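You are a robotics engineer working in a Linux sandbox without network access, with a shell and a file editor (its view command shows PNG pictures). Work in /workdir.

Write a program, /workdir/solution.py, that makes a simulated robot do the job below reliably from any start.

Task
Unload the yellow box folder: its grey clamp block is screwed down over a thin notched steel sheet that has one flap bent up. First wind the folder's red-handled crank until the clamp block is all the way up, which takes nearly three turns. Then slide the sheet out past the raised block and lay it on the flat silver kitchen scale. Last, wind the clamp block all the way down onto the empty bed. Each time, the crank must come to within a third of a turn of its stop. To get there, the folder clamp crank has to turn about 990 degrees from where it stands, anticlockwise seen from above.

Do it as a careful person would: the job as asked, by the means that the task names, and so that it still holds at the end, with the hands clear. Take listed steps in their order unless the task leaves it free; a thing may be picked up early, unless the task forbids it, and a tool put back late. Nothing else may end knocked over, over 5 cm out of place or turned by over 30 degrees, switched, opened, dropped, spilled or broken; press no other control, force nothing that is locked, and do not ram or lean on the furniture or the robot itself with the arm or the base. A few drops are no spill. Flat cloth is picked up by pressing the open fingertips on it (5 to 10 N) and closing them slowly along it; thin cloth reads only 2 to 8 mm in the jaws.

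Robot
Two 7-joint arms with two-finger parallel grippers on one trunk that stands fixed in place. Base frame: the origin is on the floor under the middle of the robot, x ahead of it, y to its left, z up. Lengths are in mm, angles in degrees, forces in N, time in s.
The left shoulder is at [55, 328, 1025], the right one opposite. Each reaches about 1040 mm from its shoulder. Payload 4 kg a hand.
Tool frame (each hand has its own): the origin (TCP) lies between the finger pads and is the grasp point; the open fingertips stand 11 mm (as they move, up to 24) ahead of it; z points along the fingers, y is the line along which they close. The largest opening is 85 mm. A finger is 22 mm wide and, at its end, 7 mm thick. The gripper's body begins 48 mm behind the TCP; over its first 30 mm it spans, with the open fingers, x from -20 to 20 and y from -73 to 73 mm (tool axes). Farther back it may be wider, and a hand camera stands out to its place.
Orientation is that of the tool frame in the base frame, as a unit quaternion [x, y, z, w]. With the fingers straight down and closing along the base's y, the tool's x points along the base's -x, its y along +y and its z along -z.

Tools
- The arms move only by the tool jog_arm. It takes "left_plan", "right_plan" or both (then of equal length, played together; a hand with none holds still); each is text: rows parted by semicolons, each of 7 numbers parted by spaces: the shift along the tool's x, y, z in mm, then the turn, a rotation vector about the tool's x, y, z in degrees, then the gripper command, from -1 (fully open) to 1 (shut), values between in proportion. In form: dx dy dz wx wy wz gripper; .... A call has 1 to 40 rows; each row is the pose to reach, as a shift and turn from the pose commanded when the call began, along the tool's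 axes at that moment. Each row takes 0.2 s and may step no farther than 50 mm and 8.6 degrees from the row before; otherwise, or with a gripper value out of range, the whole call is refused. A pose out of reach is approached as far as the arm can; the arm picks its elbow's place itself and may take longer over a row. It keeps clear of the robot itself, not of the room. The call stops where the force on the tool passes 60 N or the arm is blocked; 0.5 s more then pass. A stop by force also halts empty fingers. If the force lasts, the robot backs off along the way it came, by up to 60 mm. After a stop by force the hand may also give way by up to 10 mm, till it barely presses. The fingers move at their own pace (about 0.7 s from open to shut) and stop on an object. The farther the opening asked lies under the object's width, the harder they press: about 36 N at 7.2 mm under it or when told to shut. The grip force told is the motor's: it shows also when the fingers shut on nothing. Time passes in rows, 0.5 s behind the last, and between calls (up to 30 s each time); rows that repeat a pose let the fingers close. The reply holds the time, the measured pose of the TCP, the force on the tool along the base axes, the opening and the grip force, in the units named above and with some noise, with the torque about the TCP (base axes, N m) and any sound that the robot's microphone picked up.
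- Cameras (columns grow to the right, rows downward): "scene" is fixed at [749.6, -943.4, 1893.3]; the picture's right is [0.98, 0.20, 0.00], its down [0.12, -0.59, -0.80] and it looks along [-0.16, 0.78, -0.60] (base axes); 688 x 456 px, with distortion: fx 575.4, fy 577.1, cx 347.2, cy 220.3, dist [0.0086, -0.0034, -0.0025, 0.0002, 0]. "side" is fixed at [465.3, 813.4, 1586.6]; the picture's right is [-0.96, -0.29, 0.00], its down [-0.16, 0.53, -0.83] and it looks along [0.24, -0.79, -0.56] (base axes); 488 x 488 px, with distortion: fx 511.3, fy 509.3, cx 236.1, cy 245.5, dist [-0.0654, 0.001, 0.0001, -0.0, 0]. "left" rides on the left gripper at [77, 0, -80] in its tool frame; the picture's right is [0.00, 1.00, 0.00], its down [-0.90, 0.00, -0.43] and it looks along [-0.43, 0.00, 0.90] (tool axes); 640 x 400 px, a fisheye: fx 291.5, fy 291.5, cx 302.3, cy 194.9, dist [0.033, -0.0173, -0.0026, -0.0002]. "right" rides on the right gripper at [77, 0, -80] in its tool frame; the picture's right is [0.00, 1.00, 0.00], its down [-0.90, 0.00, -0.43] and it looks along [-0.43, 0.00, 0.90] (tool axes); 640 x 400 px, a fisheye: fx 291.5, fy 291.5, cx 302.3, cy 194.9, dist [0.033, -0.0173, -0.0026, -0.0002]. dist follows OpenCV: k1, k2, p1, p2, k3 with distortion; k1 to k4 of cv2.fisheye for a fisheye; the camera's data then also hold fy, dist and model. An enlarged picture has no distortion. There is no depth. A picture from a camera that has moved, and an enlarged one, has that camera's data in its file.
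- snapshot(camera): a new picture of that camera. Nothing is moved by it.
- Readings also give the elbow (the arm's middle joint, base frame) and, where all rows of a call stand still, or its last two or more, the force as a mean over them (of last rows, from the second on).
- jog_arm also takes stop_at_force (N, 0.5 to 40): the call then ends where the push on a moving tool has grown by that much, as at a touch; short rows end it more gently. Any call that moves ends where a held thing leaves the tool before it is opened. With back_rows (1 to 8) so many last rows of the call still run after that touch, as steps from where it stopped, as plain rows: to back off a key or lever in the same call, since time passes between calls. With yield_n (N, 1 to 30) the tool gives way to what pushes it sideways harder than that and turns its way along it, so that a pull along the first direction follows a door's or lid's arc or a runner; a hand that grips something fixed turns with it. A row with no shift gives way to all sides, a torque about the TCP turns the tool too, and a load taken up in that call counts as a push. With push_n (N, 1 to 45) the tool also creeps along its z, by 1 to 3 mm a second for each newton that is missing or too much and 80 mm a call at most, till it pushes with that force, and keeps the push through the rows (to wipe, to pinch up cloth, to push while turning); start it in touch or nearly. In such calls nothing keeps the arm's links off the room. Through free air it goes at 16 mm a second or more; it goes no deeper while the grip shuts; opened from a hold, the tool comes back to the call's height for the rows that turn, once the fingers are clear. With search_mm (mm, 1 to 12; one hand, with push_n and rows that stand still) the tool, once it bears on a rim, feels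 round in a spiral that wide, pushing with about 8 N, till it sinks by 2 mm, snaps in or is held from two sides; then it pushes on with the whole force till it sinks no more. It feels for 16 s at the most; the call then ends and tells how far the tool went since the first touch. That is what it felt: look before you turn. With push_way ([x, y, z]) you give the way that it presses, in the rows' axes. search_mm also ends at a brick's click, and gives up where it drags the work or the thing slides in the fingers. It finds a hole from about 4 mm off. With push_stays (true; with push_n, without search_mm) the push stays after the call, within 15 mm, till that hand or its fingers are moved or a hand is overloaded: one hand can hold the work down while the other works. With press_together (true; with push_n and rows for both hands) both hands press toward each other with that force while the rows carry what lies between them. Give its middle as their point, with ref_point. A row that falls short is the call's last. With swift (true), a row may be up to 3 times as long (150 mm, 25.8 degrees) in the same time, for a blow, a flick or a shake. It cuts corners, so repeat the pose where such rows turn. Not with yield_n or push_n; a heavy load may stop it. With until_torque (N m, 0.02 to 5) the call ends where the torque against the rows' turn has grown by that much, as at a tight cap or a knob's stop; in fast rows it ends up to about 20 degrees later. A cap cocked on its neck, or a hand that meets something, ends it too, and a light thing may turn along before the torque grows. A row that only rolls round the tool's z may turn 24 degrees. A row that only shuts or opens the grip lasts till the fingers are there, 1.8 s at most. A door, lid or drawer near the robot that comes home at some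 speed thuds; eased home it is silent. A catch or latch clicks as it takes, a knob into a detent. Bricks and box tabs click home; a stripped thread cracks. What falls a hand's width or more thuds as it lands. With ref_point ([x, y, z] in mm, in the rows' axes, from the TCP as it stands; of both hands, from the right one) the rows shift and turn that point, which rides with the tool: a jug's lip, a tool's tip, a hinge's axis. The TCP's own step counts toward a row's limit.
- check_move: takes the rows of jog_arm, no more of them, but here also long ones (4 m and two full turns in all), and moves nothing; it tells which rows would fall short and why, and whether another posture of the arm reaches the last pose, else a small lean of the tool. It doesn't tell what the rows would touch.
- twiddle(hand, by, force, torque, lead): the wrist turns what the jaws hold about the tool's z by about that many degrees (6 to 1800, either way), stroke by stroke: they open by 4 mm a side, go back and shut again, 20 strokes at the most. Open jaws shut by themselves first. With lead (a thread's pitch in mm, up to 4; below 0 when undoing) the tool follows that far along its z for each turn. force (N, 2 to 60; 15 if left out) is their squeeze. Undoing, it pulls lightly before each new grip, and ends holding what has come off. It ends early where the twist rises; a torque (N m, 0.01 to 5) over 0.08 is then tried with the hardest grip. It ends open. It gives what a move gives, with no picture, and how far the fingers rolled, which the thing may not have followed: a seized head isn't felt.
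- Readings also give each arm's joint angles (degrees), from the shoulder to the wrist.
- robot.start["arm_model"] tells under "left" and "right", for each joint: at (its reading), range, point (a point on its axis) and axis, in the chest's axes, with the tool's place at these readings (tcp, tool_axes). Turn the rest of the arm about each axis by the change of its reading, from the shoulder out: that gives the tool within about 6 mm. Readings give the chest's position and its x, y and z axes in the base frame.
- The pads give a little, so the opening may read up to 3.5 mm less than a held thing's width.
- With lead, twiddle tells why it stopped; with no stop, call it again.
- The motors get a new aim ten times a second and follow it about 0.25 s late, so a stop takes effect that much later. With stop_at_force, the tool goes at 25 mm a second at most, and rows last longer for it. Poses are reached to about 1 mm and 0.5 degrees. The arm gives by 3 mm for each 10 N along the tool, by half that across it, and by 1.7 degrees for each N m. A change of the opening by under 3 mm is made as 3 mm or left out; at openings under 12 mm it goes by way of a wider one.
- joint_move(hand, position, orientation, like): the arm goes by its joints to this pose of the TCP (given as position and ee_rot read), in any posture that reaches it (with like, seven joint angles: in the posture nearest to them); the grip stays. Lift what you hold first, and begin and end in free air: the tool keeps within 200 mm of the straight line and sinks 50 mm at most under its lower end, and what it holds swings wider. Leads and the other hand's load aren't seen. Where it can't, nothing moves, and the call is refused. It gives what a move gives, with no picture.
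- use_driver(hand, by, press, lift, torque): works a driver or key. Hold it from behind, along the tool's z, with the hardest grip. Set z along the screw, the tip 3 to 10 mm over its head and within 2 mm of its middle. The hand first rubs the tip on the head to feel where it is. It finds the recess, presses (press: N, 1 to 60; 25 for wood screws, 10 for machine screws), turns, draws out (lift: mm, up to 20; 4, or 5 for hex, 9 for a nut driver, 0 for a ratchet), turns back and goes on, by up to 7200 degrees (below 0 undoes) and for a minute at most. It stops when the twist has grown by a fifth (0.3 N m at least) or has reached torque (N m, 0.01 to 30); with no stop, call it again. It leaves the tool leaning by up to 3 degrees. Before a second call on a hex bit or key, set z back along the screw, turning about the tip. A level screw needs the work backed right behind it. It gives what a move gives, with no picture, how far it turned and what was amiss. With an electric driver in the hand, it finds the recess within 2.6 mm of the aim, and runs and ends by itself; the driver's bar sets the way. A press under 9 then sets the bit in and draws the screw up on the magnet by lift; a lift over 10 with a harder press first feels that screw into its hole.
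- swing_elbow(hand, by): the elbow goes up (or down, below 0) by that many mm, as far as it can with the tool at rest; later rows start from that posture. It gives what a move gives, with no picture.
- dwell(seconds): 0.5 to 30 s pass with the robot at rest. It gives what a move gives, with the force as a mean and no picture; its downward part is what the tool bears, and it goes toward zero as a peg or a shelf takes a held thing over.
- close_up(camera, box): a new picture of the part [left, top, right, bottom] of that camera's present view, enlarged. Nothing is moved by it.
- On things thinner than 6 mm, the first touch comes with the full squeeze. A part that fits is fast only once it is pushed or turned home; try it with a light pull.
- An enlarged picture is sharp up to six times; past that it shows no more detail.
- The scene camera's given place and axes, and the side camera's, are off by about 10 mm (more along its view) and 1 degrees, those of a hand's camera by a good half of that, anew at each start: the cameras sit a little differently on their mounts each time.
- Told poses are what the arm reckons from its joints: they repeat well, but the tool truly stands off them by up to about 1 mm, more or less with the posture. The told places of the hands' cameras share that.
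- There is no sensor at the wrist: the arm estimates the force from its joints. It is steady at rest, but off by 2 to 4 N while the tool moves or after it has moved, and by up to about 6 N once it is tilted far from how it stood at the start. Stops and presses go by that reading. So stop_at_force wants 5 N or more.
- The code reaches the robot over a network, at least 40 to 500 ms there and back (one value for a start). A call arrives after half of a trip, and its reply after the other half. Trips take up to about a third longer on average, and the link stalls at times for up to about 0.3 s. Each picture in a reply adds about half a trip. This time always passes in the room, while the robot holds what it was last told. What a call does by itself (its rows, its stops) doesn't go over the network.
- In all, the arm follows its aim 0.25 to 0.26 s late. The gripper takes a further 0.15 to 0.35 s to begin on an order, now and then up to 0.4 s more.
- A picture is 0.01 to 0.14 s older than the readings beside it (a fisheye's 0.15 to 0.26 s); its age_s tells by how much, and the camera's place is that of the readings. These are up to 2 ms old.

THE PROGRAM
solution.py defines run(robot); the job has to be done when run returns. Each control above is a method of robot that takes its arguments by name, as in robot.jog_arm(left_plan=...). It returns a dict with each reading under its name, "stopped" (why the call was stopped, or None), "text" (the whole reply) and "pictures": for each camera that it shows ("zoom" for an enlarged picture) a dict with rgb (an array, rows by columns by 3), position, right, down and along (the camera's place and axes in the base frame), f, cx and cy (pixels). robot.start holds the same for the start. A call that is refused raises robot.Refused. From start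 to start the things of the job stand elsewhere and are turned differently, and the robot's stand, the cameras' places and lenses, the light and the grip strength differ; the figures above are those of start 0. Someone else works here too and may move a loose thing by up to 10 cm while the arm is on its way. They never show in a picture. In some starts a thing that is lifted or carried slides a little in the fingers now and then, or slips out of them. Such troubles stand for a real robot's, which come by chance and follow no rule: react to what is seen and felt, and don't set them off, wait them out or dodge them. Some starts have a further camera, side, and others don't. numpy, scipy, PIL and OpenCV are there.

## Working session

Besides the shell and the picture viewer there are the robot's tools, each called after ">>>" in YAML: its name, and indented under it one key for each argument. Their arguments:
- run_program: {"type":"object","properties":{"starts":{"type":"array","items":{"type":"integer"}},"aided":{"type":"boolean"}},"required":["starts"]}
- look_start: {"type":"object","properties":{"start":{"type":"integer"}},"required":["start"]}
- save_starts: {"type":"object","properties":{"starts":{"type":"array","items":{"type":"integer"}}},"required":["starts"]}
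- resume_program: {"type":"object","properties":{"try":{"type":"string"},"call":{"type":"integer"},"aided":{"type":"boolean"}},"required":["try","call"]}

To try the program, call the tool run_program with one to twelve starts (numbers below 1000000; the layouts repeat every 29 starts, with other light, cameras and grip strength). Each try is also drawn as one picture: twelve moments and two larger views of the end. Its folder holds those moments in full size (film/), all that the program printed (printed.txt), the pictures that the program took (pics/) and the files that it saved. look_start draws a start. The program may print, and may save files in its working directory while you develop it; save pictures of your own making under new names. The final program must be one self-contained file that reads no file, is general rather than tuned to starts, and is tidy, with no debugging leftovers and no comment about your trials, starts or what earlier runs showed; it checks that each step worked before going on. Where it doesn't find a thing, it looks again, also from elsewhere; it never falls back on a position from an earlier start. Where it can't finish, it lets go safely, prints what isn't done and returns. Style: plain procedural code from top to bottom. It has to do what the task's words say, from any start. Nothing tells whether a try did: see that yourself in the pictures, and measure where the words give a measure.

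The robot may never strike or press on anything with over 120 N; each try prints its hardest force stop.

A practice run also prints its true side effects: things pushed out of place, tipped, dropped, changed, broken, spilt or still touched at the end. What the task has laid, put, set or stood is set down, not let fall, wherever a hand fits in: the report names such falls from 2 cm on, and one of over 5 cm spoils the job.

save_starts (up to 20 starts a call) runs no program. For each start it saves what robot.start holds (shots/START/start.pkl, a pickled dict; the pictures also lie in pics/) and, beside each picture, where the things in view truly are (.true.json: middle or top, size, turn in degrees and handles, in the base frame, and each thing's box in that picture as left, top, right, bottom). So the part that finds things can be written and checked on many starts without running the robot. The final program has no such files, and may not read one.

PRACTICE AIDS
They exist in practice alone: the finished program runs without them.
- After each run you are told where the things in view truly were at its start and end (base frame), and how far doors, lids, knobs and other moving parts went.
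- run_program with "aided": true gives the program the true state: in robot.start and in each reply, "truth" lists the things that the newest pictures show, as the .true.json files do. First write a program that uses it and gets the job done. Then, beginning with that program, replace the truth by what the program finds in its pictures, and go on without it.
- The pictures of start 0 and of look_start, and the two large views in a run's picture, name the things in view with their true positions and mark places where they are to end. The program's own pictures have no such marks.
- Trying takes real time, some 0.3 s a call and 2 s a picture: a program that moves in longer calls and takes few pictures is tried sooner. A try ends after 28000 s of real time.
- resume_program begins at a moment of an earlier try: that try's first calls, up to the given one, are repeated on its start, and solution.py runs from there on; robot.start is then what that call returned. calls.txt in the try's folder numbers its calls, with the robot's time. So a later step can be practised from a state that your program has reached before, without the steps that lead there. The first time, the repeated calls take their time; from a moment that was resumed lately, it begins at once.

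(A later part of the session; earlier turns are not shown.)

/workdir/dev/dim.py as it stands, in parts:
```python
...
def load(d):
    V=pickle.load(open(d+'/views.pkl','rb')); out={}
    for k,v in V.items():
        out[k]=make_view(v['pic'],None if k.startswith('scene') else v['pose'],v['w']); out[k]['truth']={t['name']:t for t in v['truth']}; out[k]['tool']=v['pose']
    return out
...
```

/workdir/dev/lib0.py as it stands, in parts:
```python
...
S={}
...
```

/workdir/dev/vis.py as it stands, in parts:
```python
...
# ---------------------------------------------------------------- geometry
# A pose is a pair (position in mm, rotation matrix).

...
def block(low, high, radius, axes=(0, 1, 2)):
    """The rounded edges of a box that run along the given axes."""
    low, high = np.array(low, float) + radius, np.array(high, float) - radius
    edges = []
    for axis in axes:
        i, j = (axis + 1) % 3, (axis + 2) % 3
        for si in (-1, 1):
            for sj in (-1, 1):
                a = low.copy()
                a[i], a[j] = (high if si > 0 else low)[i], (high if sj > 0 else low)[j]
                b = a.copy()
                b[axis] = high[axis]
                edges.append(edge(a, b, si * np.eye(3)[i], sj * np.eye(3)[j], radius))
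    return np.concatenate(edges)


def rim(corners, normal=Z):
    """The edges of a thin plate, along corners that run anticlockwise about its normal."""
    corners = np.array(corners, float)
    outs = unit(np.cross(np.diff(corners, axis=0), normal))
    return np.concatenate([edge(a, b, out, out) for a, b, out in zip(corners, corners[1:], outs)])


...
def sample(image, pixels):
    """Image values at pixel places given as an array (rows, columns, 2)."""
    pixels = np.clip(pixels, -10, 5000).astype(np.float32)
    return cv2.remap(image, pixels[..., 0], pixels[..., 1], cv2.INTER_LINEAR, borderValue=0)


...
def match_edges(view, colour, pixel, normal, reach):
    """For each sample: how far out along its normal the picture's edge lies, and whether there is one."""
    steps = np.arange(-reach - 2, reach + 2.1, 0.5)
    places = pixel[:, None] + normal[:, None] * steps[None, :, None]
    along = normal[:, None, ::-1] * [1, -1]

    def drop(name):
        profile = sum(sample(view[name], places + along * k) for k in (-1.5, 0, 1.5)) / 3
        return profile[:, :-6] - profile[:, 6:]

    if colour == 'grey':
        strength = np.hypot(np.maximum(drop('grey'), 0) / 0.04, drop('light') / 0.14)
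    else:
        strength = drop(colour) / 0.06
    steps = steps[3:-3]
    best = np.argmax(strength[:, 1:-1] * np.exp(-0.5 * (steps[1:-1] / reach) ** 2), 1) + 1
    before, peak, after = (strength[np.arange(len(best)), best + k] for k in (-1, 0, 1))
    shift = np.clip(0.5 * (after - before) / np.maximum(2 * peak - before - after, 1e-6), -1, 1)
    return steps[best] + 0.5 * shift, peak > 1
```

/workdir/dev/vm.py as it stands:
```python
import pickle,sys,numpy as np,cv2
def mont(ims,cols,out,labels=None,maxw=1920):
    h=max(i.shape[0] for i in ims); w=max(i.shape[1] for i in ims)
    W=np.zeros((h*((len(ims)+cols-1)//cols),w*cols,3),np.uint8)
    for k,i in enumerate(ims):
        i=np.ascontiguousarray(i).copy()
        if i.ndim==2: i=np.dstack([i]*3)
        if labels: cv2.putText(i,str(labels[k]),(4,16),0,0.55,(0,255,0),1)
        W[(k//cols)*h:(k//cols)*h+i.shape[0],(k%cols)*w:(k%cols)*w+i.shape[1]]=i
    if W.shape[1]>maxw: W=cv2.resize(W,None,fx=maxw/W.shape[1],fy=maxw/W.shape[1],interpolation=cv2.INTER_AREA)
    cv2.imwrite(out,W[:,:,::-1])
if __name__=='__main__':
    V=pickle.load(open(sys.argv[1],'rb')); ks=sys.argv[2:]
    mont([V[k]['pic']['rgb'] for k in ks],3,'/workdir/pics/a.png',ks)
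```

View /workdir/pics/a.png

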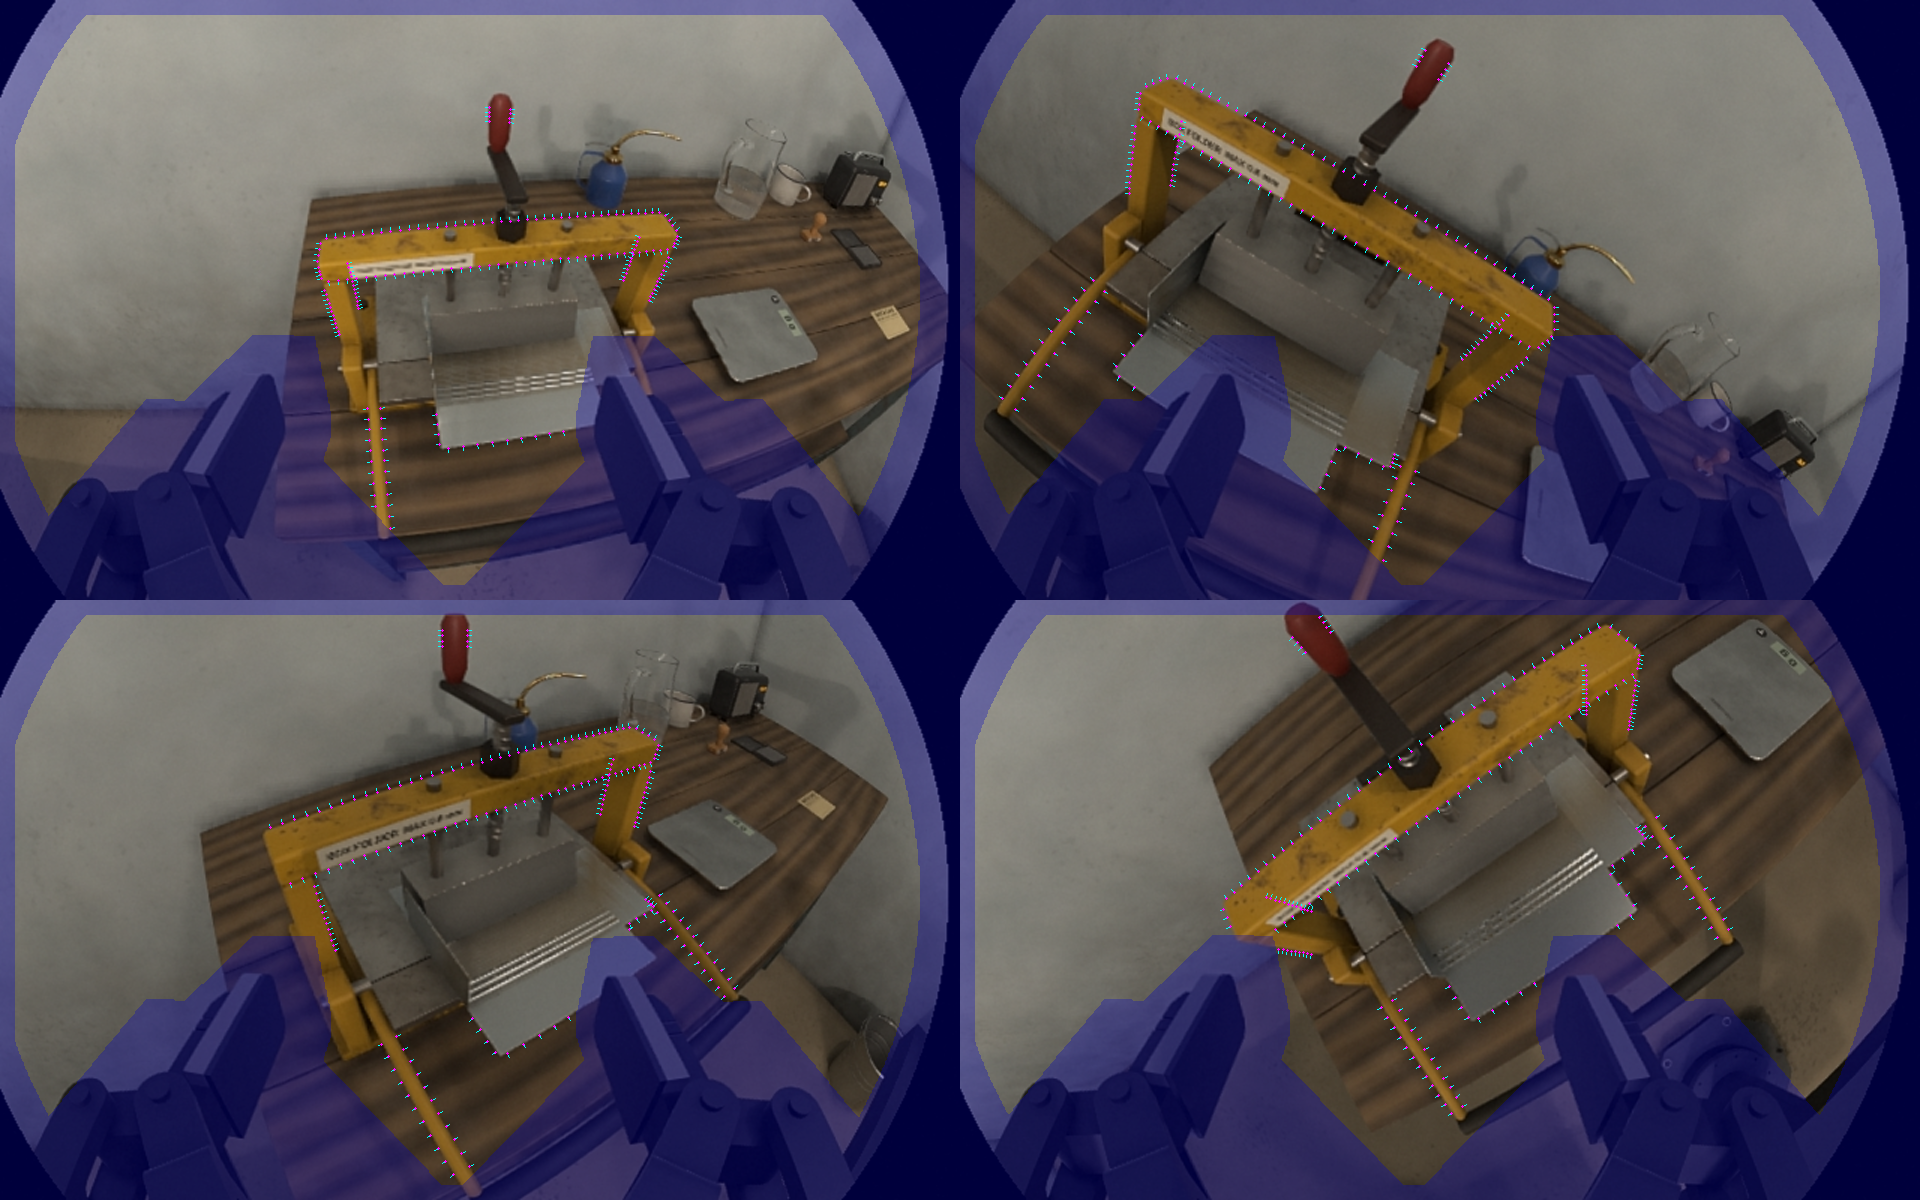

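```bash
cd /workdir; ls shots/0 shots/0/pics; python -c "
import json;t=json.load(open('shots/0/pics/000_scene.true.json'));print(json.dumps(t)[:3500])"; sed -n 1,12p runs/007_start256/log.txt; tail -12 runs/007_start256/log.txt; cat dev/kin.py | head -60
```

```text
shots/0:
pics
start.pkl

shots/0/pics:
000_left.json
000_left.png
000_left.true.json
000_right.json
000_right.png
000_right.true.json
000_scene.json
000_scene.png
000_scene.true.json
000_side.json
000_side.png
000_side.true.json
{"time_s": 0.0, "things": [{"name": "folder clamp crank", "centre": [769.0, 330.0, 1141.0], "handles": [[805.0, 330.0, 1187.0]], "moves": "turns", "axis": [0.0, 0.0, 1.0], "pivot": [732.0, 330.0, 1122.0], "now": 90.0, "shut_open": [0.0, 1080.0], "box": [430, 138, 474, 171]}, {"name": "notched steel blank", "centre": [680.0, 330.0, 961.0], "size": [180.0, 110.0, 1.0], "yaw": 90.0, "tilt": 0, "foot_top_z": [960.0, 961.0], "box": [387, 197, 418, 239]}, {"name": "kitchen scale", "centre": [710.0, -130.0, 869.0], "size": [170.0, 220.0, 18.0], "yaw": 0.0, "tilt": 0, "foot_top_z": [860.0, 878.0], "box": [353, 330, 441, 422]}, {"name": "long flap", "centre": [602.0, 330.0, 961.0], "handles": [[586.0, 330.0, 961.0]], "moves": "turns", "axis": [0.0, 1.0, 0.0], "pivot": [625.0, 330.0, 961.0], "now": 0.0, "shut_open": [0.0, 90.0], "box": [369, 195, 395, 235]}, {"name": "folder apron lever", "centre": [590.0, 330.0, 942.0], "handles": [[490.0, 330.0, 925.0]], "moves": "turns", "axis": [0.0, 1.0, 0.0], "pivot": [690.0, 330.0, 960.0], "now": -0.0, "shut_open": [0.0, 93.0], "box": [326, 186, 408, 260]}, {"name": "end flap", "centre": [680.0, 420.0, 984.0], "handles": [[680.0, 420.0, 1000.0]], "moves": "turns", "axis": [1.0, 0.0, 0.0], "pivot": [680.0, 420.0, 961.0], "now": 90.0, "shut_open": [0.0,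 90.0], "box": [395, 183, 425, 199]}, {"name": "end flap", "centre": [680.0, 217.0, 961.0], "handles": [[680.0, 201.0, 961.0]], "moves": "turns", "axis": [-1.0, 0.0, 0.0], "pivot": [680.0, 240.0, 961.0], "now": 1.0, "shut_open": [0.0, 90.0], "box": [384, 235, 418, 250]}, {"name": "folder clamp finger", "centre": [728.0, 330.0, 989.0], "moves": "slides", "axis": [0.0, 0.0, 1.0], "now": 2.0, "shut_open": [0.0, 24.0], "box": [413, 185, 442, 240]}, {"name": "long flap", "centre": [759.0, 330.0, 962.0], "handles": [[774.0, 330.0, 963.0]], "moves": "turns", "axis": [0.0, -1.0, 0.0], "pivot": [735.0, 330.0, 960.0], "now": 3.2, "shut_open": [0.0, 90.0], "box": [434, 202, 450, 241]}]}
g1 ([680.0, 230.0, 961.0], 90.0, 0) ([710.0, -230.0, 869.0], 0.0) w85.2
g2 ([680.0, 230.0, 961.0], 90.0, 0) ([710.0, -230.0, 869.0], 0.0) w85.2
f1 ([680.0, 230.0, 961.0], 90.0, 0) ([710.0, -230.0, 869.0], 0.0) w85.2
f2 ([680.0, 230.0, 961.0], 90.0, 0) ([710.0, -230.0, 869.0], 0.0) w85.2
f3 ([680.0, 230.0, 961.0], 90.0, 0) ([710.0, -230.0, 869.0], 0.0) w85.2
prehandle ([680.0, 230.0, 961.0], 90.0, 0) ([710.0, -230.0, 869.0], 0.0) w55.3
handle ([680.0, 230.0, 961.0], 90.0, 0) ([710.0, -230.0, 869.0], 0.0) w23.1
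scene0 ([680.0, 230.0, 960.0], 90.0, 0) ([710.0, -230.0, 869.0], 0.0) w55.6
s0 ([680.0, 230.0, 960.0], 90.0, 0) ([710.0, -230.0, 869.0], 0.0) w85.2
s1 ([680.0, 230.0, 960.0], 90.0, 0) ([710.0, -230.0, 869.0], 0.0) w85.2
s2 ([680.0, 230.0, 960.0], 90.0, 0) ([710.0, -230.0, 869.0], 0.0) w85.2
s3 ([680.0, 230.0, 960.0], 90.0, 0) ([710.0, -230.0, 869.0], 0.0) w29.9
s2 ([680.0, 230.0, 960.0], 90.0, 0) ([710.0, -230.0, 869.0], 0.0) w85.2
s3 ([680.0, 230.0, 960.0], 90.0, 0) ([710.0, -230.0, 869.0], 0.0) w29.9
held0 ([680.0, 231.0, 961.0], 90.0, 0) ([710.0, -230.0, 869.0], 0.0) w0.9
held1 ([550.0, 233.0, 963.0], 90.0, 0) ([710.0, -230.0, 869.0], 0.0) w1.2
held2 ([550.0, 232.0, 999.0], 90.0, 0) ([710.0, -230.0, 869.0], 0.0) w1.2
scene1 ([550.0, 232.0, 998.0], 90.0, 0) ([710.0, -230.0, 869.0], 0.0) w1.2
held3 ([550.0, 62.0, 997.0], 90.0, 1) ([710.0, -230.0, 869.0], 0.0) w1.2
held4 ([550.0, 4.0, 991.0], 90.0, 2) ([710.0, -230.0, 869.0], 0.0) w1.2
held5 ([692.0, -217.0, 901.0], 55.0, 2) ([710.0, -230.0, 869.0], 0.0) w1.2
p1 ([693.0, -219.0, 878.0], 55.0, 0) ([710.0, -230.0, 869.0], 0.0) w85.2
p2 ([693.0, -219.0, 878.0], 55.0, 0) ([710.0, -230.0, 869.0], 0.0) w85.2
scene2 ([693.0, -219.0, 878.0], 55.0, 0) ([710.0, -230.0, 869.0], 0.0) w85.2import numpy as np,pickle
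from scipy.spatial.transform import Rotation as Rot
from scipy.optimize import least_squares
exec(open('/workdir/dev/lib0.py').read())
D=pickle.load(open('/workdir/shots/0/start.pkl','rb'))
def fk(h,q,pts=False):
    m=D['arm_model'][h]; R=np.eye(3); t=np.zeros(3); P=[]
    for a,p,ax,v in zip(m['at'],m['point'],m['axis'],q):
        p=np.array(p); ax=np.array(ax)/np.linalg.norm(ax)
        P.append(R@p+t+[0,0,1024.8])
        Ri=Rot.from_rotvec(ax*np.radians(v-a)).as_matrix()
        t=R@(p-Ri@p)+t; R=R@Ri
    T=np.array(m['tool_axes']).T
    if pts: return P
    return R@np.array(m['tcp'])+t+[0,0,1024.8],R@T
def elbow_circle(h,p,R):
    """returns wrist dist, and for elbow swivel angle from up: q6 angle"""
    sh=np.array([60,330 if h=='left' else -330,1025.]); w=p-R[:,2]*309.5
    d=np.linalg.norm(w-sh); a,b=421.,314.4
    if d>a+b or d<245: return d,None
    u=(w-sh)/d; up=np.array([0,0,1.])-u*u[2]; up/=np.linalg.norm(up); s=np.cross(u,up)
    l=(a*a-b*b+d*d)/(2*d); r=np.sqrt(a*a-l*l); out=[]
    for ang in (0,):
        e=sh+u*l+r*(up*np.cos(np.radians(ang))+s*np.sin(np.radians(ang)))
        f=(w-e)/b
        out.append(np.degrees(np.arccos(f@R[:,2])))
    return d,out[0]
if __name__=='__main__':
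  for px,py in [(682,330),(682,130),(832,330),(832,130)]:
    for tilt in (45,55,60,65,70,80):
        ds=[];qs=[]
        for a in range(0,360,15):
          for z in (1190,1215):
            p=np.array([px+73*np.cos(np.radians(a)),py+73*np.sin(np.radians(a)),z])
            d,q=elbow_circle('left',p,aim(tilt,np.degrees(np.arctan2(py-330,px-60))))
            ds.append(d); qs.append(q if q is not None else np.nan)
        print(px,py,tilt,'d %.0f..%.0f q6 %.0f..%.0f'%(min(ds),max(ds),np.nanmin(qs),np.nanmax(qs)))
  print('sheet')
  for px,py in [(682,330),(682,130),(832,330),(832,130)]:
    for tilt in (20,30,40,45,50,60):
        o=[]
        for p,yaw in [((px-70,py+90,990),0),((px-200,py+90,995),0),((px-22-20,py-460+110,905),0),((px-22+55,py-460+80,905),-35),((px-22+78,py-460+45,905),-60),((px-22+90,py-460,905),-90)]:
            d,q=elbow_circle('left',np.array(p,float),aim(tilt,yaw)); o.append('%.0f/%s'%(d,'--' if q is None else '%.0f'%q))
        print(px,py,tilt,o)
```

View /workdir/start0/pics/000_scene.png

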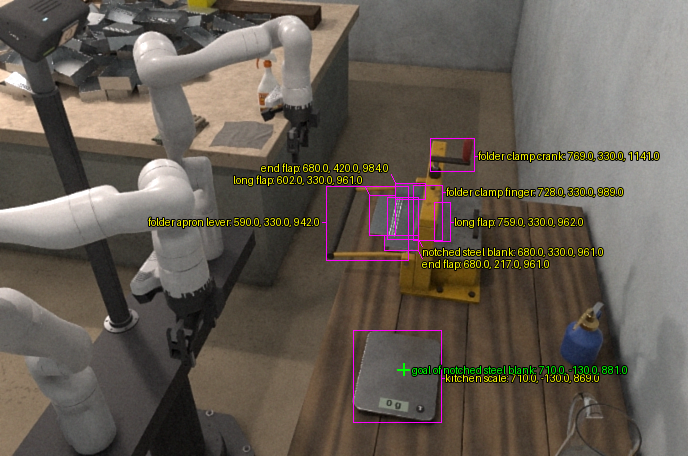

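```bash
cd /workdir; cat > dev/p1.py <<'E'
"""Unload the box folder: wind the clamp up, lay the sheet on the scale, wind the clamp down.

The left arm does the job and finds everything with its own camera, by fitting the outlines
of the folder, the sheet and the scale to the edges in its pictures. Units: mm, degrees, N.
"""
import itertools

import cv2
import numpy as np
from scipy.spatial.transform import Rotation

X, Y, Z = np.eye(3)

# The folder's frame lies on the bed under the crank's axis, x to the back, z up.
BED_OVER_BENCH = 100
CRANK_RADIUS = 73
CRANK_RISE = 8 / 360
HANDLE_HEIGHT = 229
UPPER_STOP, LOWER_STOP = 990, -90
SHEET_SEAT = np.array([-52.0, 0, 0])

# The sheet's frame lies under the middle of its base, with the bent flap at +y.
SHEET_CORNERS = np.array([(-56, 91), (-103, 91), (-103, -91), (-56, -91), (-56, -138), (56, -138),
                          (56, -91), (103, -91), (103, 91), (56, 91)], float)
FLAP_HEIGHT = 47
PINCH_POINT = np.array([-26.0, 90, 31])

# The scale's frame lies in the middle of its top.
SCALE_HEIGHT = 18
SCALE_BUTTON = np.array([55.0, -86, 2])


# ---------------------------------------------------------------- geometry
# A pose is a pair: position and rotation matrix.

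def unit(v):
    return v / np.maximum(np.linalg.norm(v, axis=-1, keepdims=True), 1e-9)


def turn(degrees):
    """Rotation matrix for a rotation vector."""
    return Rotation.from_rotvec(np.radians(degrees)).as_matrix()


def turn_of(rotation):
    """Rotation vector of a rotation matrix."""
    return np.degrees(Rotation.from_matrix(rotation).as_rotvec())


def heading(v):
    return np.degrees(np.arctan2(v[1], v[0]))


def yaw_of(pose):
    return heading(pose[1][:, 0])


def wrap(degrees):
    return (degrees + 180) % 360 - 180


def place(pose, points):
    return np.asarray(points, float) @ pose[1].T + pose[0]


def chain(a, b):
    return place(a, b[0]), a[1] @ b[1]


def inverse(pose):
    return -pose[1].T @ pose[0], pose[1].T


def nudge(pose, change):
    """The pose shifted by change[:3] and turned by change[3:], in its own axes."""
    return chain(pose, (change[:3], turn(change[3:])))


def shifted(pose, by):
    return pose[0] + by, pose[1]


# ---------------------------------------------------------------- outlines
# An outline is an array of samples along edges. Each holds a point, the edge's direction,
# the outward normals of the two faces that meet there, and the edge's radius.

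def edge(a, b, face1, face2, radius=0.0):
    a, b = np.array(a, float), np.array(b, float)
    count = max(1, int(np.linalg.norm(b - a) / 8))
    return np.array([[a + (b - a) * (k + 0.5) / count, unit(b - a), face1, face2, [radius] * 3]
                     for k in range(count)])


def block(low, high, radius, axes=(0, 1, 2)):
    """The rounded edges of a box that run along the given axes."""
    ends = {-1: np.array(low, float) + radius, 1: np.array(high, float) - radius}
    edges = []
    for axis, side1, side2 in itertools.product(axes, ends, ends):
        i, j = (axis + 1) % 3, (axis + 2) % 3
        a, b = ends[-1].copy(), ends[1].copy()
        a[i] = b[i] = ends[side1][i]
        a[j] = b[j] = ends[side2][j]
        edges.append(edge(a, b, side1 * np.eye(3)[i], side2 * np.eye(3)[j], radius))
    return np.concatenate(edges)


def rim(corners, normal=Z):
    """The edges of a thin plate, along corners that run anticlockwise about its normal."""
    corners = np.array(corners, float)
    outs = unit(np.cross(np.diff(corners, axis=0), normal))
    return np.concatenate([edge(a, b, out, out) for a, b, out in zip(corners, corners[1:], outs)])


GANTRY = np.concatenate(
    [block([-19.5, -190, 116.5], [19.5, 190, 141], 2)]
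    + [block([-19.5, y - 11.3, 25], [19.5, y + 11.3, 110], 2, axes=[2]) for y in (179, -179)]
    + [edge([-90, y, -7], [-230, y, -32], side, side, 6.8) for y in (157.7, -157.7) for side in (Y, -Y)])
GANTRY_CORE = np.array([(0, y, 129) for y in range(-180, 181, 10)]
                       + [(0, y, z) for y in (179, -179) for z in range(0, 120, 8)])
SHEET_BASE = rim([(x, y, 0.5) for x, y in SHEET_CORNERS])
SHEET = np.concatenate([SHEET_BASE, rim([(56, 90.5, 0), (56, 90.5, FLAP_HEIGHT), (-56, 90.5, FLAP_HEIGHT),
                                         (-56, 90.5, 0), (56, 90.5, 0)], -Y)])
SCALE = rim([place(([66 * sx, 91 * sy, 0], turn(Z * (90 * quarter + a))), 18 * X)
             for quarter, (sx, sy) in enumerate([(1, 1), (-1, 1), (-1, -1), (1, -1), (1, 1)])
             for a in (0, 30, 60, 90)][:-3])


# ---------------------------------------------------------------- pictures

def project(view, points):
    """Pixel places of base-frame points in a fisheye view."""
    seen = place(inverse(view['pose']), points)
    aside = np.linalg.norm(seen[..., :2], axis=-1, keepdims=True) + 1e-9
    angle = np.minimum(np.arctan2(aside, seen[..., 2:]), 1.4)
    bent = angle * np.polyval([*view['dist'][::-1], 1], angle ** 2)
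    return seen[..., :2] / aside * bent * view['focal'] + view['centre']


def ray(view, pixel):
    """Base-frame direction in which the view sees a pixel."""
    flat = cv2.fisheye.undistortPoints(np.array([[(pixel - view['centre']) / view['focal']]]), np.eye(3), view['dist'])
    return view['pose'][1] @ unit(np.append(flat, 1))


def sample(image, pixels):
    """Image values at pixel places given as an array (rows, columns, 2)."""
    return cv2.remap(image, pixels.astype(np.float32), None, cv2.INTER_LINEAR, borderValue=0)


def hide(view, points, margin=7):
    """Mark what lies behind the hull of these points as not to be seen."""
    hull = cv2.convexHull(project(view, points).astype(np.int32))
    cv2.fillConvexPoly(view['free'], hull, 0)
    cv2.polylines(view['free'], [hull], True, 0, 2 * margin)


def make_view(picture, tool, opening, mount):
    """A hand picture's camera model, its colour measures and the mask of what the fingers leave free."""
    axes = Rotation.from_matrix(np.column_stack([picture[name] for name in ('right', 'down', 'along')]))
    red, green, blue = cv2.split(cv2.GaussianBlur(np.asarray(picture['rgb'], np.float32), (0, 0), 0.8))
    total = red + green + blue + 20
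    view = {'pose': nudge((np.array(picture['position'], float), axes.as_matrix()), mount),
            'focal': np.array([picture['f'], picture.get('fy', picture['f'])]),
            'centre': np.array([picture['cx'], picture['cy']]),
            'dist': np.array(picture['dist'], float),
            'yellow': (np.minimum(red, green) - blue) / total,
            'red': (red - np.maximum(green, blue)) / total,
            'grey': (blue - red) / total,
            'light': np.log(total),
            'free': np.zeros_like(total)}
    rows, columns = np.indices(total.shape)
    lens = np.hypot(columns - picture['cx'], rows - picture['cy']) < 1.07 * picture['f']
    view['free'][8:-8, 8:-8] = lens[8:-8, 8:-8]
    half = opening / 2
    finger = [(half - 1, 24 - half / 4), (half + 9, 24 - half / 4), (half - 1, -25), (half + 18, -25)]
    knuckle = [(half, -18), (half + 28, -18), (0, -55), (75, -55)]
    for side, part in itertools.product((1, -1), (finger, knuckle)):
        hide(view, place(tool, [(x, side * y, z) for y, z in part for x in (-12, 13)]))
    return view


def contrast(colour, drop):
    """How plainly an edge shows, above 1 if it does; drop(name) is a measure's fall across it."""
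    if colour == 'yellow':
        return drop('yellow') / 0.06
    return np.hypot(np.maximum(drop('grey'), 0) / 0.04, drop('light') / 0.14)


def silhouette(view, outline, pose):
    """The outline's visible samples: their points in its own frame, pixels and outward image normals."""
    point, along, face1, face2, radius = outline.transpose(1, 0, 2)
    out = unit(np.cross(along, point - place(inverse(pose), view['pose'][0])))
    out *= np.sign(np.sum(out * (face1 + face2), 1))[:, None]
    point = point + out * radius
    pixel = project(view, place(pose, point))
    normal = unit(project(view, place(pose, point + along)) - pixel)[:, ::-1] * [1, -1]
    normal *= np.sign(np.sum(normal * (project(view, place(pose, point + out)) - pixel), 1))[:, None]
    seen = np.minimum(np.sum(out * face1, 1), np.sum(out * face2, 1)) > 0.02
    seen &= sample(view['free'], pixel[None])[0] > 0.99
    return point[seen], pixel[seen], normal[seen]


def match_edges(view, colour, pixel, normal, reach):
    """For each sample: how far out along its normal the picture's edge lies, and whether there is one."""
    steps = np.arange(-reach - 2, reach + 2.1, 0.5)
    places = pixel[:, None] + normal[:, None] * steps[:, None]
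    along = normal[:, None, ::-1] * [1, -1]

    def drop(name):
        profile = np.mean([sample(view[name], places + along * k) for k in (-1.5, 0, 1.5)], 0)
        return profile[:, :-6] - profile[:, 6:]

    strength, steps = contrast(colour, drop), steps[3:-3]
    best = np.argmax(strength[:, 1:-1] * np.exp(-0.5 * (steps[1:-1] / reach) ** 2), 1) + 1
    before, peak, after = (strength[np.arange(len(best)), best + k] for k in (-1, 0, 1))
    between = np.clip(0.5 * (after - before) / np.maximum(2 * peak - before - after, 1e-6), -1, 1)
    return steps[best] + 0.5 * between, peak > 1


def fit(views, outline, colour, guess, slack, mount_slack=np.zeros(6), reaches=(12, 8, 5, 3, 2)):
    """Pull an outline onto the edges in the views.

    slack and mount_slack tell how far the guess and the camera's mount may be off. Returns the pose,
    the share of the visible samples that lie on an edge, and the correction of the mount.
    """
    spread, state, share = np.concatenate([slack, mount_slack]), np.zeros(12), 0.0

    def arranged(state):
        change = state * spread
        return nudge(guess, change[:6]), [dict(view, pose=nudge(view['pose'], change[6:])) for view in views]

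    def misses(state):
        pose, corrected = arranged(state)
        return np.concatenate([np.sum((project(corrected[k], place(pose, points)) - targets) * normals, 1)
                               for k, points, targets, normals in matches])

    for reach in reaches:
        pose, corrected = arranged(state)
        matches, visible = [], 0
        for k, view in enumerate(corrected):
            points, pixels, normals = silhouette(view, outline, pose)
            if len(points):
                offsets, found = match_edges(view, colour, pixels, normals, reach)
                matches.append((k, points[found], (pixels + normals * offsets[:, None])[found], normals[found]))
                visible += len(points)
        if visible < 15:
            return guess, 0.0, np.zeros(6)
        miss = misses(state)
        slope = np.column_stack([(misses(state + 0.01 * step) - miss) / 0.01 if free else 0 * miss
                                 for step, free in zip(np.eye(12), spread)])
        step = np.zeros(12)
        for _ in range(10):
            weighted = slope.T / (1 + ((miss + slope @ step) * 5 / reach) ** 2)
            step = -np.linalg.solve(weighted @ slope + 2 * np.eye(12), weighted @ miss + 2 * state)
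        state = state + step
        share = np.sum(abs(miss + slope @ step) < 1.2) / visible
    return arranged(state)[0], share, (state * spread)[6:]


def scan(view, outline, centre, reach, yaws, count=4):
    """The likeliest poses of a flat steel outline that lies level within reach of centre."""
    cell = 3.0
    inner, border = int(reach / cell), int(np.linalg.norm(outline[:, 0], axis=1).max() / cell) + 1
    steps = np.arange(-inner - border, inner + border + 1) * cell
    pixels = project(view, centre + steps[:, None, None] * X + steps[None, :, None] * Y)
    hidden = cv2.erode(sample(view['free'], pixels), np.ones((3, 3))) < 0.99
    slopes = {name: np.dstack(np.gradient(cv2.GaussianBlur(sample(view[name], pixels), (0, 0), 0.8)))
              for name in ('grey', 'light')}
    evidence = []
    for angle in range(0, 360, 15):
        strength = contrast('steel', lambda name: -2.5 * slopes[name] @ turn(Z * angle)[:2, 0])
        across = contrast('steel', lambda name: -2.5 * slopes[name] @ turn(Z * angle)[:2, 1])
        shown = np.clip((strength - across) / 3, 0, 1).astype(np.float32)
        evidence.append(np.where(hidden, 0.25, cv2.dilate(shown, np.ones((2, 2)))))
    size, found = 2 * inner + 1, []
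    for yaw in yaws:
        cells = np.rint(outline[:, 0] @ turn(Z * yaw).T / cell).astype(int) + border
        sides = np.rint((heading(outline[:, 2].T) + yaw) / 15).astype(int) % 24
        score = sum(evidence[side][i:i + size, j:j + size] for (i, j, _), side in zip(cells, sides))
        i, j = np.unravel_index(np.argmax(score), score.shape)
        found.append((score[i, j], centre + cell * np.array([i - inner, j - inner, 0]), yaw))
    poses = []
    for _, position, yaw in sorted(found, key=lambda entry: -entry[0]):
        if all(np.linalg.norm(position - other[0]) > 15 or abs(wrap(yaw - yaw_of(other))) > 10 for other in poses):
            poses.append((position, turn(Z * yaw)))
    return poses[:count]


# ---------------------------------------------------------------- finding things

def red_rays(view):
    """Directions in which the view sees red patches."""
    red = (view['red'] * view['free'] > 0.27).astype(np.uint8)
    _, _, stats, middles = cv2.connectedComponentsWithStats(red)
    return [ray(view, middle) for middle, area in zip(middles[1:], stats[1:, cv2.CC_STAT_AREA]) if area > 50]


def red_spots(first, second):
    """Places at which both views see something red."""
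    for a, b in itertools.product(red_rays(first), red_rays(second)):
        apart = second['pose'][0] - first['pose'][0]
        s, t = np.linalg.lstsq(np.column_stack([a, -b]), apart, rcond=None)[0]
        if 120 < min(s, t) and max(s, t) < 1200 and np.linalg.norm(s * a - t * b - apart) < 25:
            yield first['pose'][0] + s * a


def handle_point(folder, angle):
    return place(folder, turn(Z * angle) @ X * CRANK_RADIUS + Z * (HANDLE_HEIGHT + CRANK_RISE * angle))


def spot_folder(views):
    """The folder's rough pose from two views: a yellow gantry under a red handle. None if there is none."""
    for spot in red_spots(*views):
        guesses = [(spot - handle_point((np.zeros(3), turn(Z * yaw)), angle), turn(Z * yaw))
                   for yaw in range(-60, 61, 5) for angle in range(0, 360, 10)]
        cores = np.array([place(guess, GANTRY_CORE) for guess in guesses])
        yellowness = sum(sample(cv2.blur(np.clip(view['yellow'], 0.15, 0.3), (7, 7)), project(view, cores)).mean(1)
                         for view in views)
        pose, share, _ = fit(views, GANTRY, 'yellow', guesses[np.argmax(yellowness)], FOLDER_SLACK, MOUNT_SLACK,
                             reaches=(20, 14, 8, 5, 3, 2))
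        if share > 0.5:
            return pose
    return None


FOLDER_SLACK = np.array([50, 50, 50, 0, 0, 10.0])
MOUNT_SLACK = np.array([4, 4, 9, 0.5, 0.5, 0.5])
E
cat > dev/tl.py <<'E'
import sys,pickle,glob,time; sys.path.insert(0,'/workdir/dev')
from vm import mont
import numpy as np,cv2
def load(S,d,mount=np.zeros(6)):
    V=pickle.load(open(d+'/views.pkl','rb')); out={}
    for k,v in V.items():
        if k.startswith('scene'): continue
        out[k]=S.make_view(v['pic'],v['pose'],v['w'],mount); out[k]['truth']={t['name']:t for t in v['truth']}; out[k]['tool']=v['pose']; out[k]['rgb']=v['pic']['rgb']
    return out
def draw(S,view,items,z=1):
    im=cv2.resize(view['rgb'],None,fx=z,fy=z,interpolation=cv2.INTER_CUBIC); m=cv2.resize(view['free'],None,fx=z,fy=z)<0.5
    im[m]=im[m]*0.7+np.array([0,0,60])
    for ol,pose in items:
        _,px,n=S.silhouette(view,ol,pose)
        for p,q in zip(px,n):
            p=(p+0.5)*z-0.5; cv2.circle(im,tuple(int(round(v)) for v in p),1,(255,0,255),-1)
    return im
np.set_printoptions(suppress=True,precision=2,linewidth=200)
E
cat > dev/t1.py <<'E'
from tl import *
import p1 as S
M=pickle.load(open('dev/mounts.pkl','rb'))
for d in sorted(glob.glob('runs/007_*')):
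    V=load(S,d); c=np.array(V['g1']['truth']['folder clamp crank']['pivot'])-[0,0,162]
    t=time.time(); sp=list(S.red_spots(V['g1'],V['g2'])); p=S.spot_folder([V['g1'],V['g2']]); t1=time.time()-t
    p2,sh,m=S.fit([V[k] for k in ('g1','g2','f1','f2','f3')],S.GANTRY,'yellow',p,S.FOLDER_SLACK,S.MOUNT_SLACK)
    print(d[-3:],[s-c for s in sp],p[0]-c,'%.1fs'%t1,'|',p2[0]-c,'%.2f'%S.yaw_of(p2),'%.2f'%sh,m-M[d])
E
python dev/t1.py
```

```text
101 [array([ 66.16,  11.11, 228.62])] [-4.51 11.08  3.97] 0.1s | [-0.65  0.63 -1.09] 0.04 0.76 [-0.08  0.55  0.62 -0.04 -0.06  0.  ]
132 [array([ 82.23,  -2.13, 205.88])] [ 7.44 -2.38 -8.65] 0.0s | [-1.08  0.89  1.7 ] -0.05 0.77 [ 0.32 -0.62 -1.37 -0.04 -0.12  0.09]
163 [array([ 67.08,   0.9 , 218.17])] [-1.35  4.5  -5.23] 0.1s | [-2.63 -0.77 -0.55] 0.07 0.75 [ 2.2   1.31 -1.25 -0.07 -0.11 -0.04]Traceback (most recent call last):
  File "/workdir/dev/t1.py", line 7, in <module>
    p2,sh,m=S.fit([V[k] for k in ('g1','g2','f1','f2','f3')],S.GANTRY,'yellow',p,S.FOLDER_SLACK,S.MOUNT_SLACK)
            ~~~~~^^^^^^^^^^^^^^^^^^^^^^^^^^^^^^^^^^^^^^^^^^^^^^^^^^^^^^^^^^^^^^^^^^^^^^^^^^^^^^^^^^^^^^^^^^^^^
  File "/workdir/dev/p1.py", line 238, in fit
    pose, corrected = arranged(state)
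                      ~~~~~~~~^^^^^^^
  File "/workdir/dev/p1.py", line 230, in arranged
    return nudge(guess, change[:6]), [dict(view, pose=nudge(view['pose'], change[6:])) for view in views]
           ~~~~~^^^^^^^^^^^^^^^^^^^
  File "/workdir/dev/p1.py", line 76, in nudge
    return chain(pose, (change[:3], turn(change[3:])))
  File "/workdir/dev/p1.py", line 67, in chain
    return place(a, b[0]), a[1] @ b[1]
           ~~~~~^^^^^^^^^
  File "/workdir/dev/p1.py", line 63, in place
    return np.asarray(points, float) @ pose[1].T + pose[0]
                                       ~~~~^^^
TypeError: 'NoneType' object is not subscriptable
```

```bash
cd /workdir; cat > dev/t2.py <<'E'
from tl import *
import p1 as S
ims=[]
for d in sorted(glob.glob('runs/007_*')):
    V=load(S,d); v=V['g1']; c=np.array(v['truth']['folder clamp crank']['pivot'])-[0,0,162]; f=(c,np.eye(3))
    px=S.project(v,S.handle_point(f,0)[None]); y=S.sample(v['yellow'],S.project(v,S.place(f,S.GANTRY_CORE))[None])[0]
    wood=S.project(v,np.array([c+[x,-300,-100] for x in range(-200,200,5)]))[None]
    print(d[-3:],'red',S.sample(v['red'],px[None]),'yellow red',np.percentile(S.sample(v['red'],S.project(v,S.place(f,S.GANTRY_CORE))[None]),[50,95]),'yel',np.percentile(y,[20,50,80]),'wood yel',np.percentile(S.sample(v['yellow'],wood),[20,80]),'wood red',np.percentile(S.sample(v['red'],wood),[20,80]))
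    ims.append(v['rgb'])
mont(ims[:9],3,'pics/a.png')
E
python dev/t2.py
```

```text
101 red [[0.11]] yellow red [0.12 0.14] yel [0.2  0.22 0.25] wood yel [0.07 0.08] wood red [0.08 0.08]
132 red [[0.26]] yellow red [0.08 0.09] yel [0.22 0.23 0.25] wood yel [0.04 0.13] wood red [0.03 0.06]
163 red [[0.29]] yellow red [0.1  0.11] yel [0.23 0.24 0.26] wood yel [0.06 0.08] wood red [0.05 0.06]
194 red [[0.25]] yellow red [0.07 0.09] yel [0.19 0.22 0.25] wood yel [0.05 0.21] wood red [0.03 0.07]
225 red [[0.27]] yellow red [0.11 0.12] yel [0.22 0.24 0.25] wood yel [0.06 0.13] wood red [0.06 0.08]
256 red [[0.33]] yellow red [0.14 0.15] yel [0.23 0.24 0.25] wood yel [0.08 0.21] wood red [0.08 0.13]
287 red [[0.28]] yellow red [0.1  0.12] yel [0.2  0.22 0.24] wood yel [0.04 0.07] wood red [0.06 0.07]
318 red [[0.22]] yellow red [0.11 0.12] yel [0.21 0.23 0.24] wood yel [0.06 0.18] wood red [0.06 0.09]
349 red [[0.32]] yellow red [0.11 0.13] yel [0.22 0.24 0.26] wood yel [0.07 0.24] wood red [0.06 0.12]
380 red [[0.28]] yellow red [0.11 0.12] yel [0.22 0.24 0.26] wood yel [0.07 0.16] wood red [0.06 0.1 ]
```

View /workdir/pics/a.png

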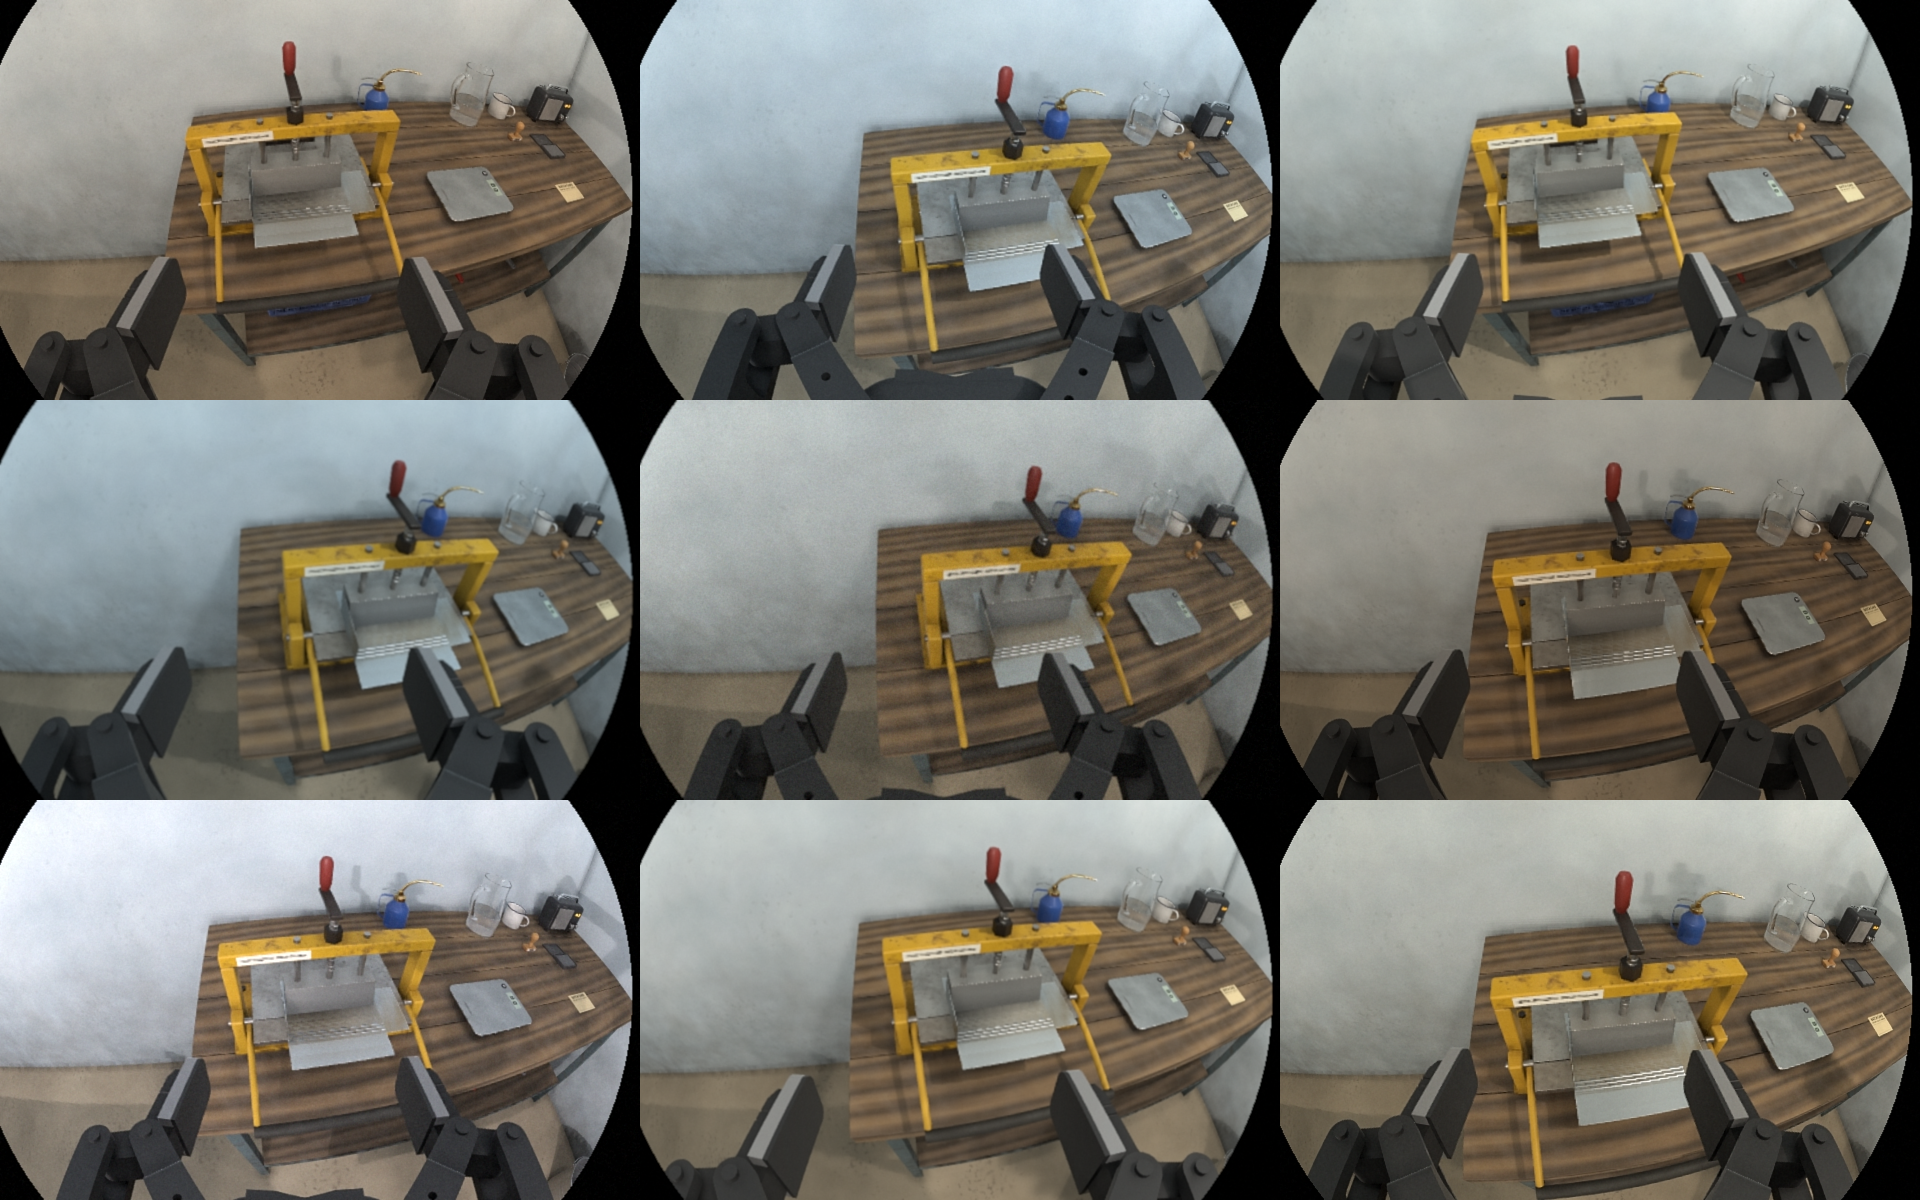

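```bash
cd /workdir; sed -i "s|'red': (red - np.maximum(green, blue)) / total,|'red': (red - green + np.minimum(blue - green, 0)) / total,|; s|view\['free'\] > 0.27|view['free'] > 0.13|; s|0.15, 0.3), (7, 7)|0.1, 0.2), (7, 7)|" dev/p1.py; python dev/t2.py | cut -c1-150; python dev/t1.py
```

```text
101 red [[0.09]] yellow red [-0.1  -0.06] yel [0.2  0.22 0.25] wood yel [0.07 0.08] wood red [-0.    0.01]
132 red [[0.25]] yellow red [-0.15 -0.13] yel [0.22 0.23 0.25] wood yel [0.04 0.13] wood red [-0.07 -0.01]
163 red [[0.26]] yellow red [-0.14 -0.12] yel [0.23 0.24 0.26] wood yel [0.06 0.08] wood red [-0.02 -0.01]
194 red [[0.23]] yellow red [-0.15 -0.12] yel [0.19 0.22 0.25] wood yel [0.05 0.21] wood red [-0.13 -0.02]
225 red [[0.24]] yellow red [-0.13 -0.11] yel [0.22 0.24 0.25] wood yel [0.06 0.13] wood red [-0.05 -0.  ]
256 red [[0.29]] yellow red [-0.11 -0.09] yel [0.23 0.24 0.25] wood yel [0.08 0.21] wood red [-0.08  0.  ]
287 red [[0.27]] yellow red [-0.12 -0.09] yel [0.2  0.22 0.24] wood yel [0.04 0.07] wood red [-0.    0.01]
318 red [[0.2]] yellow red [-0.12 -0.09] yel [0.21 0.23 0.24] wood yel [0.06 0.18] wood red [-0.08 -0.01]
349 red [[0.27]] yellow red [-0.12 -0.1 ] yel [0.22 0.24 0.26] wood yel [0.07 0.24] wood red [-0.11 -0.01]
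380 red [[0.25]] yellow red [-0.13 -0.11] yel [0.22 0.24 0.26] wood yel [0.07 0.16] wood red [-0.06 -0.  ]
101 [array([ 66.1 ,  11.51, 232.58])] [-4.55 11.06  4.07] 0.1s | [-0.66  0.64 -1.08] 0.05 0.76 [-0.06  0.53  0.61 -0.04 -0.06  0.  ]
132 [array([ 83.44,  -1.46, 217.45])] [ 7.35 -2.4  -8.42] 0.1s | [-1.08  0.9   1.71] -0.05 0.77 [ 0.32 -0.6  -1.38 -0.03 -0.12  0.09]
163 [array([ 68.47,   1.59, 222.85])] [-1.38  4.45 -5.11] 0.1s | [-2.64 -0.78 -0.56] 0.07 0.75 [ 2.2   1.31 -1.25 -0.07 -0.11 -0.04]
194 [array([ 69.59,  -1.49, 235.57])] [-2.59  1.03  7.44] 0.1s | [-0.07 -1.74  1.33] -0.26 0.76 [ 0.39 -1.01 -0.45  0.01  0.13  0.07]
225 [array([ 77.83,  -0.1 , 220.96])] [ 2.88 -0.56 -5.24] 0.1s | [ 2.44 -0.99  0.58] -0.10 0.74 [-1.13 -2.83  1.13 -0.06  0.15  0.02]
256 [array([ 71.42,   4.91, 229.8 ])] [-2.73  6.11  2.62] 0.1s | [-0.35 -0.83 -1.28] -0.13 0.75 [-0.28 -0.07  1.57 -0.09  0.12  0.07]
287 [array([ 78.65,   2.38, 217.76])] [ 3.83  2.08 -9.71] 0.1s | [-0.44 -0.16  1.9 ] -0.07 0.75 [ 0.7  -1.03 -1.06  0.01 -0.07  0.01]
318 [array([ 60.31,  13.3 , 239.92])] [-14.33   9.19   9.11] 0.1s | [-1.64 -0.16  1.15] 0.17 0.76 [ 1.05 -0.45 -0.96 -0.09 -0.06 -0.07]
349 [array([ 72.84,   1.44, 235.24])] [-0.25  3.42  5.75] 0.1s | [0.25 1.54 0.48] 0.19 0.75 [-0.78 -0.74  0.51 -0.04 -0.12 -0.07]
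380 [array([ 74.44,   0.8 , 224.74])] [ 0.83  0.76 -3.13] 0.1s | [ 0.12 -0.09 -0.75] 0.15 0.76 [-0.16 -0.4   1.2  -0.06  0.02 -0.1 ]
```

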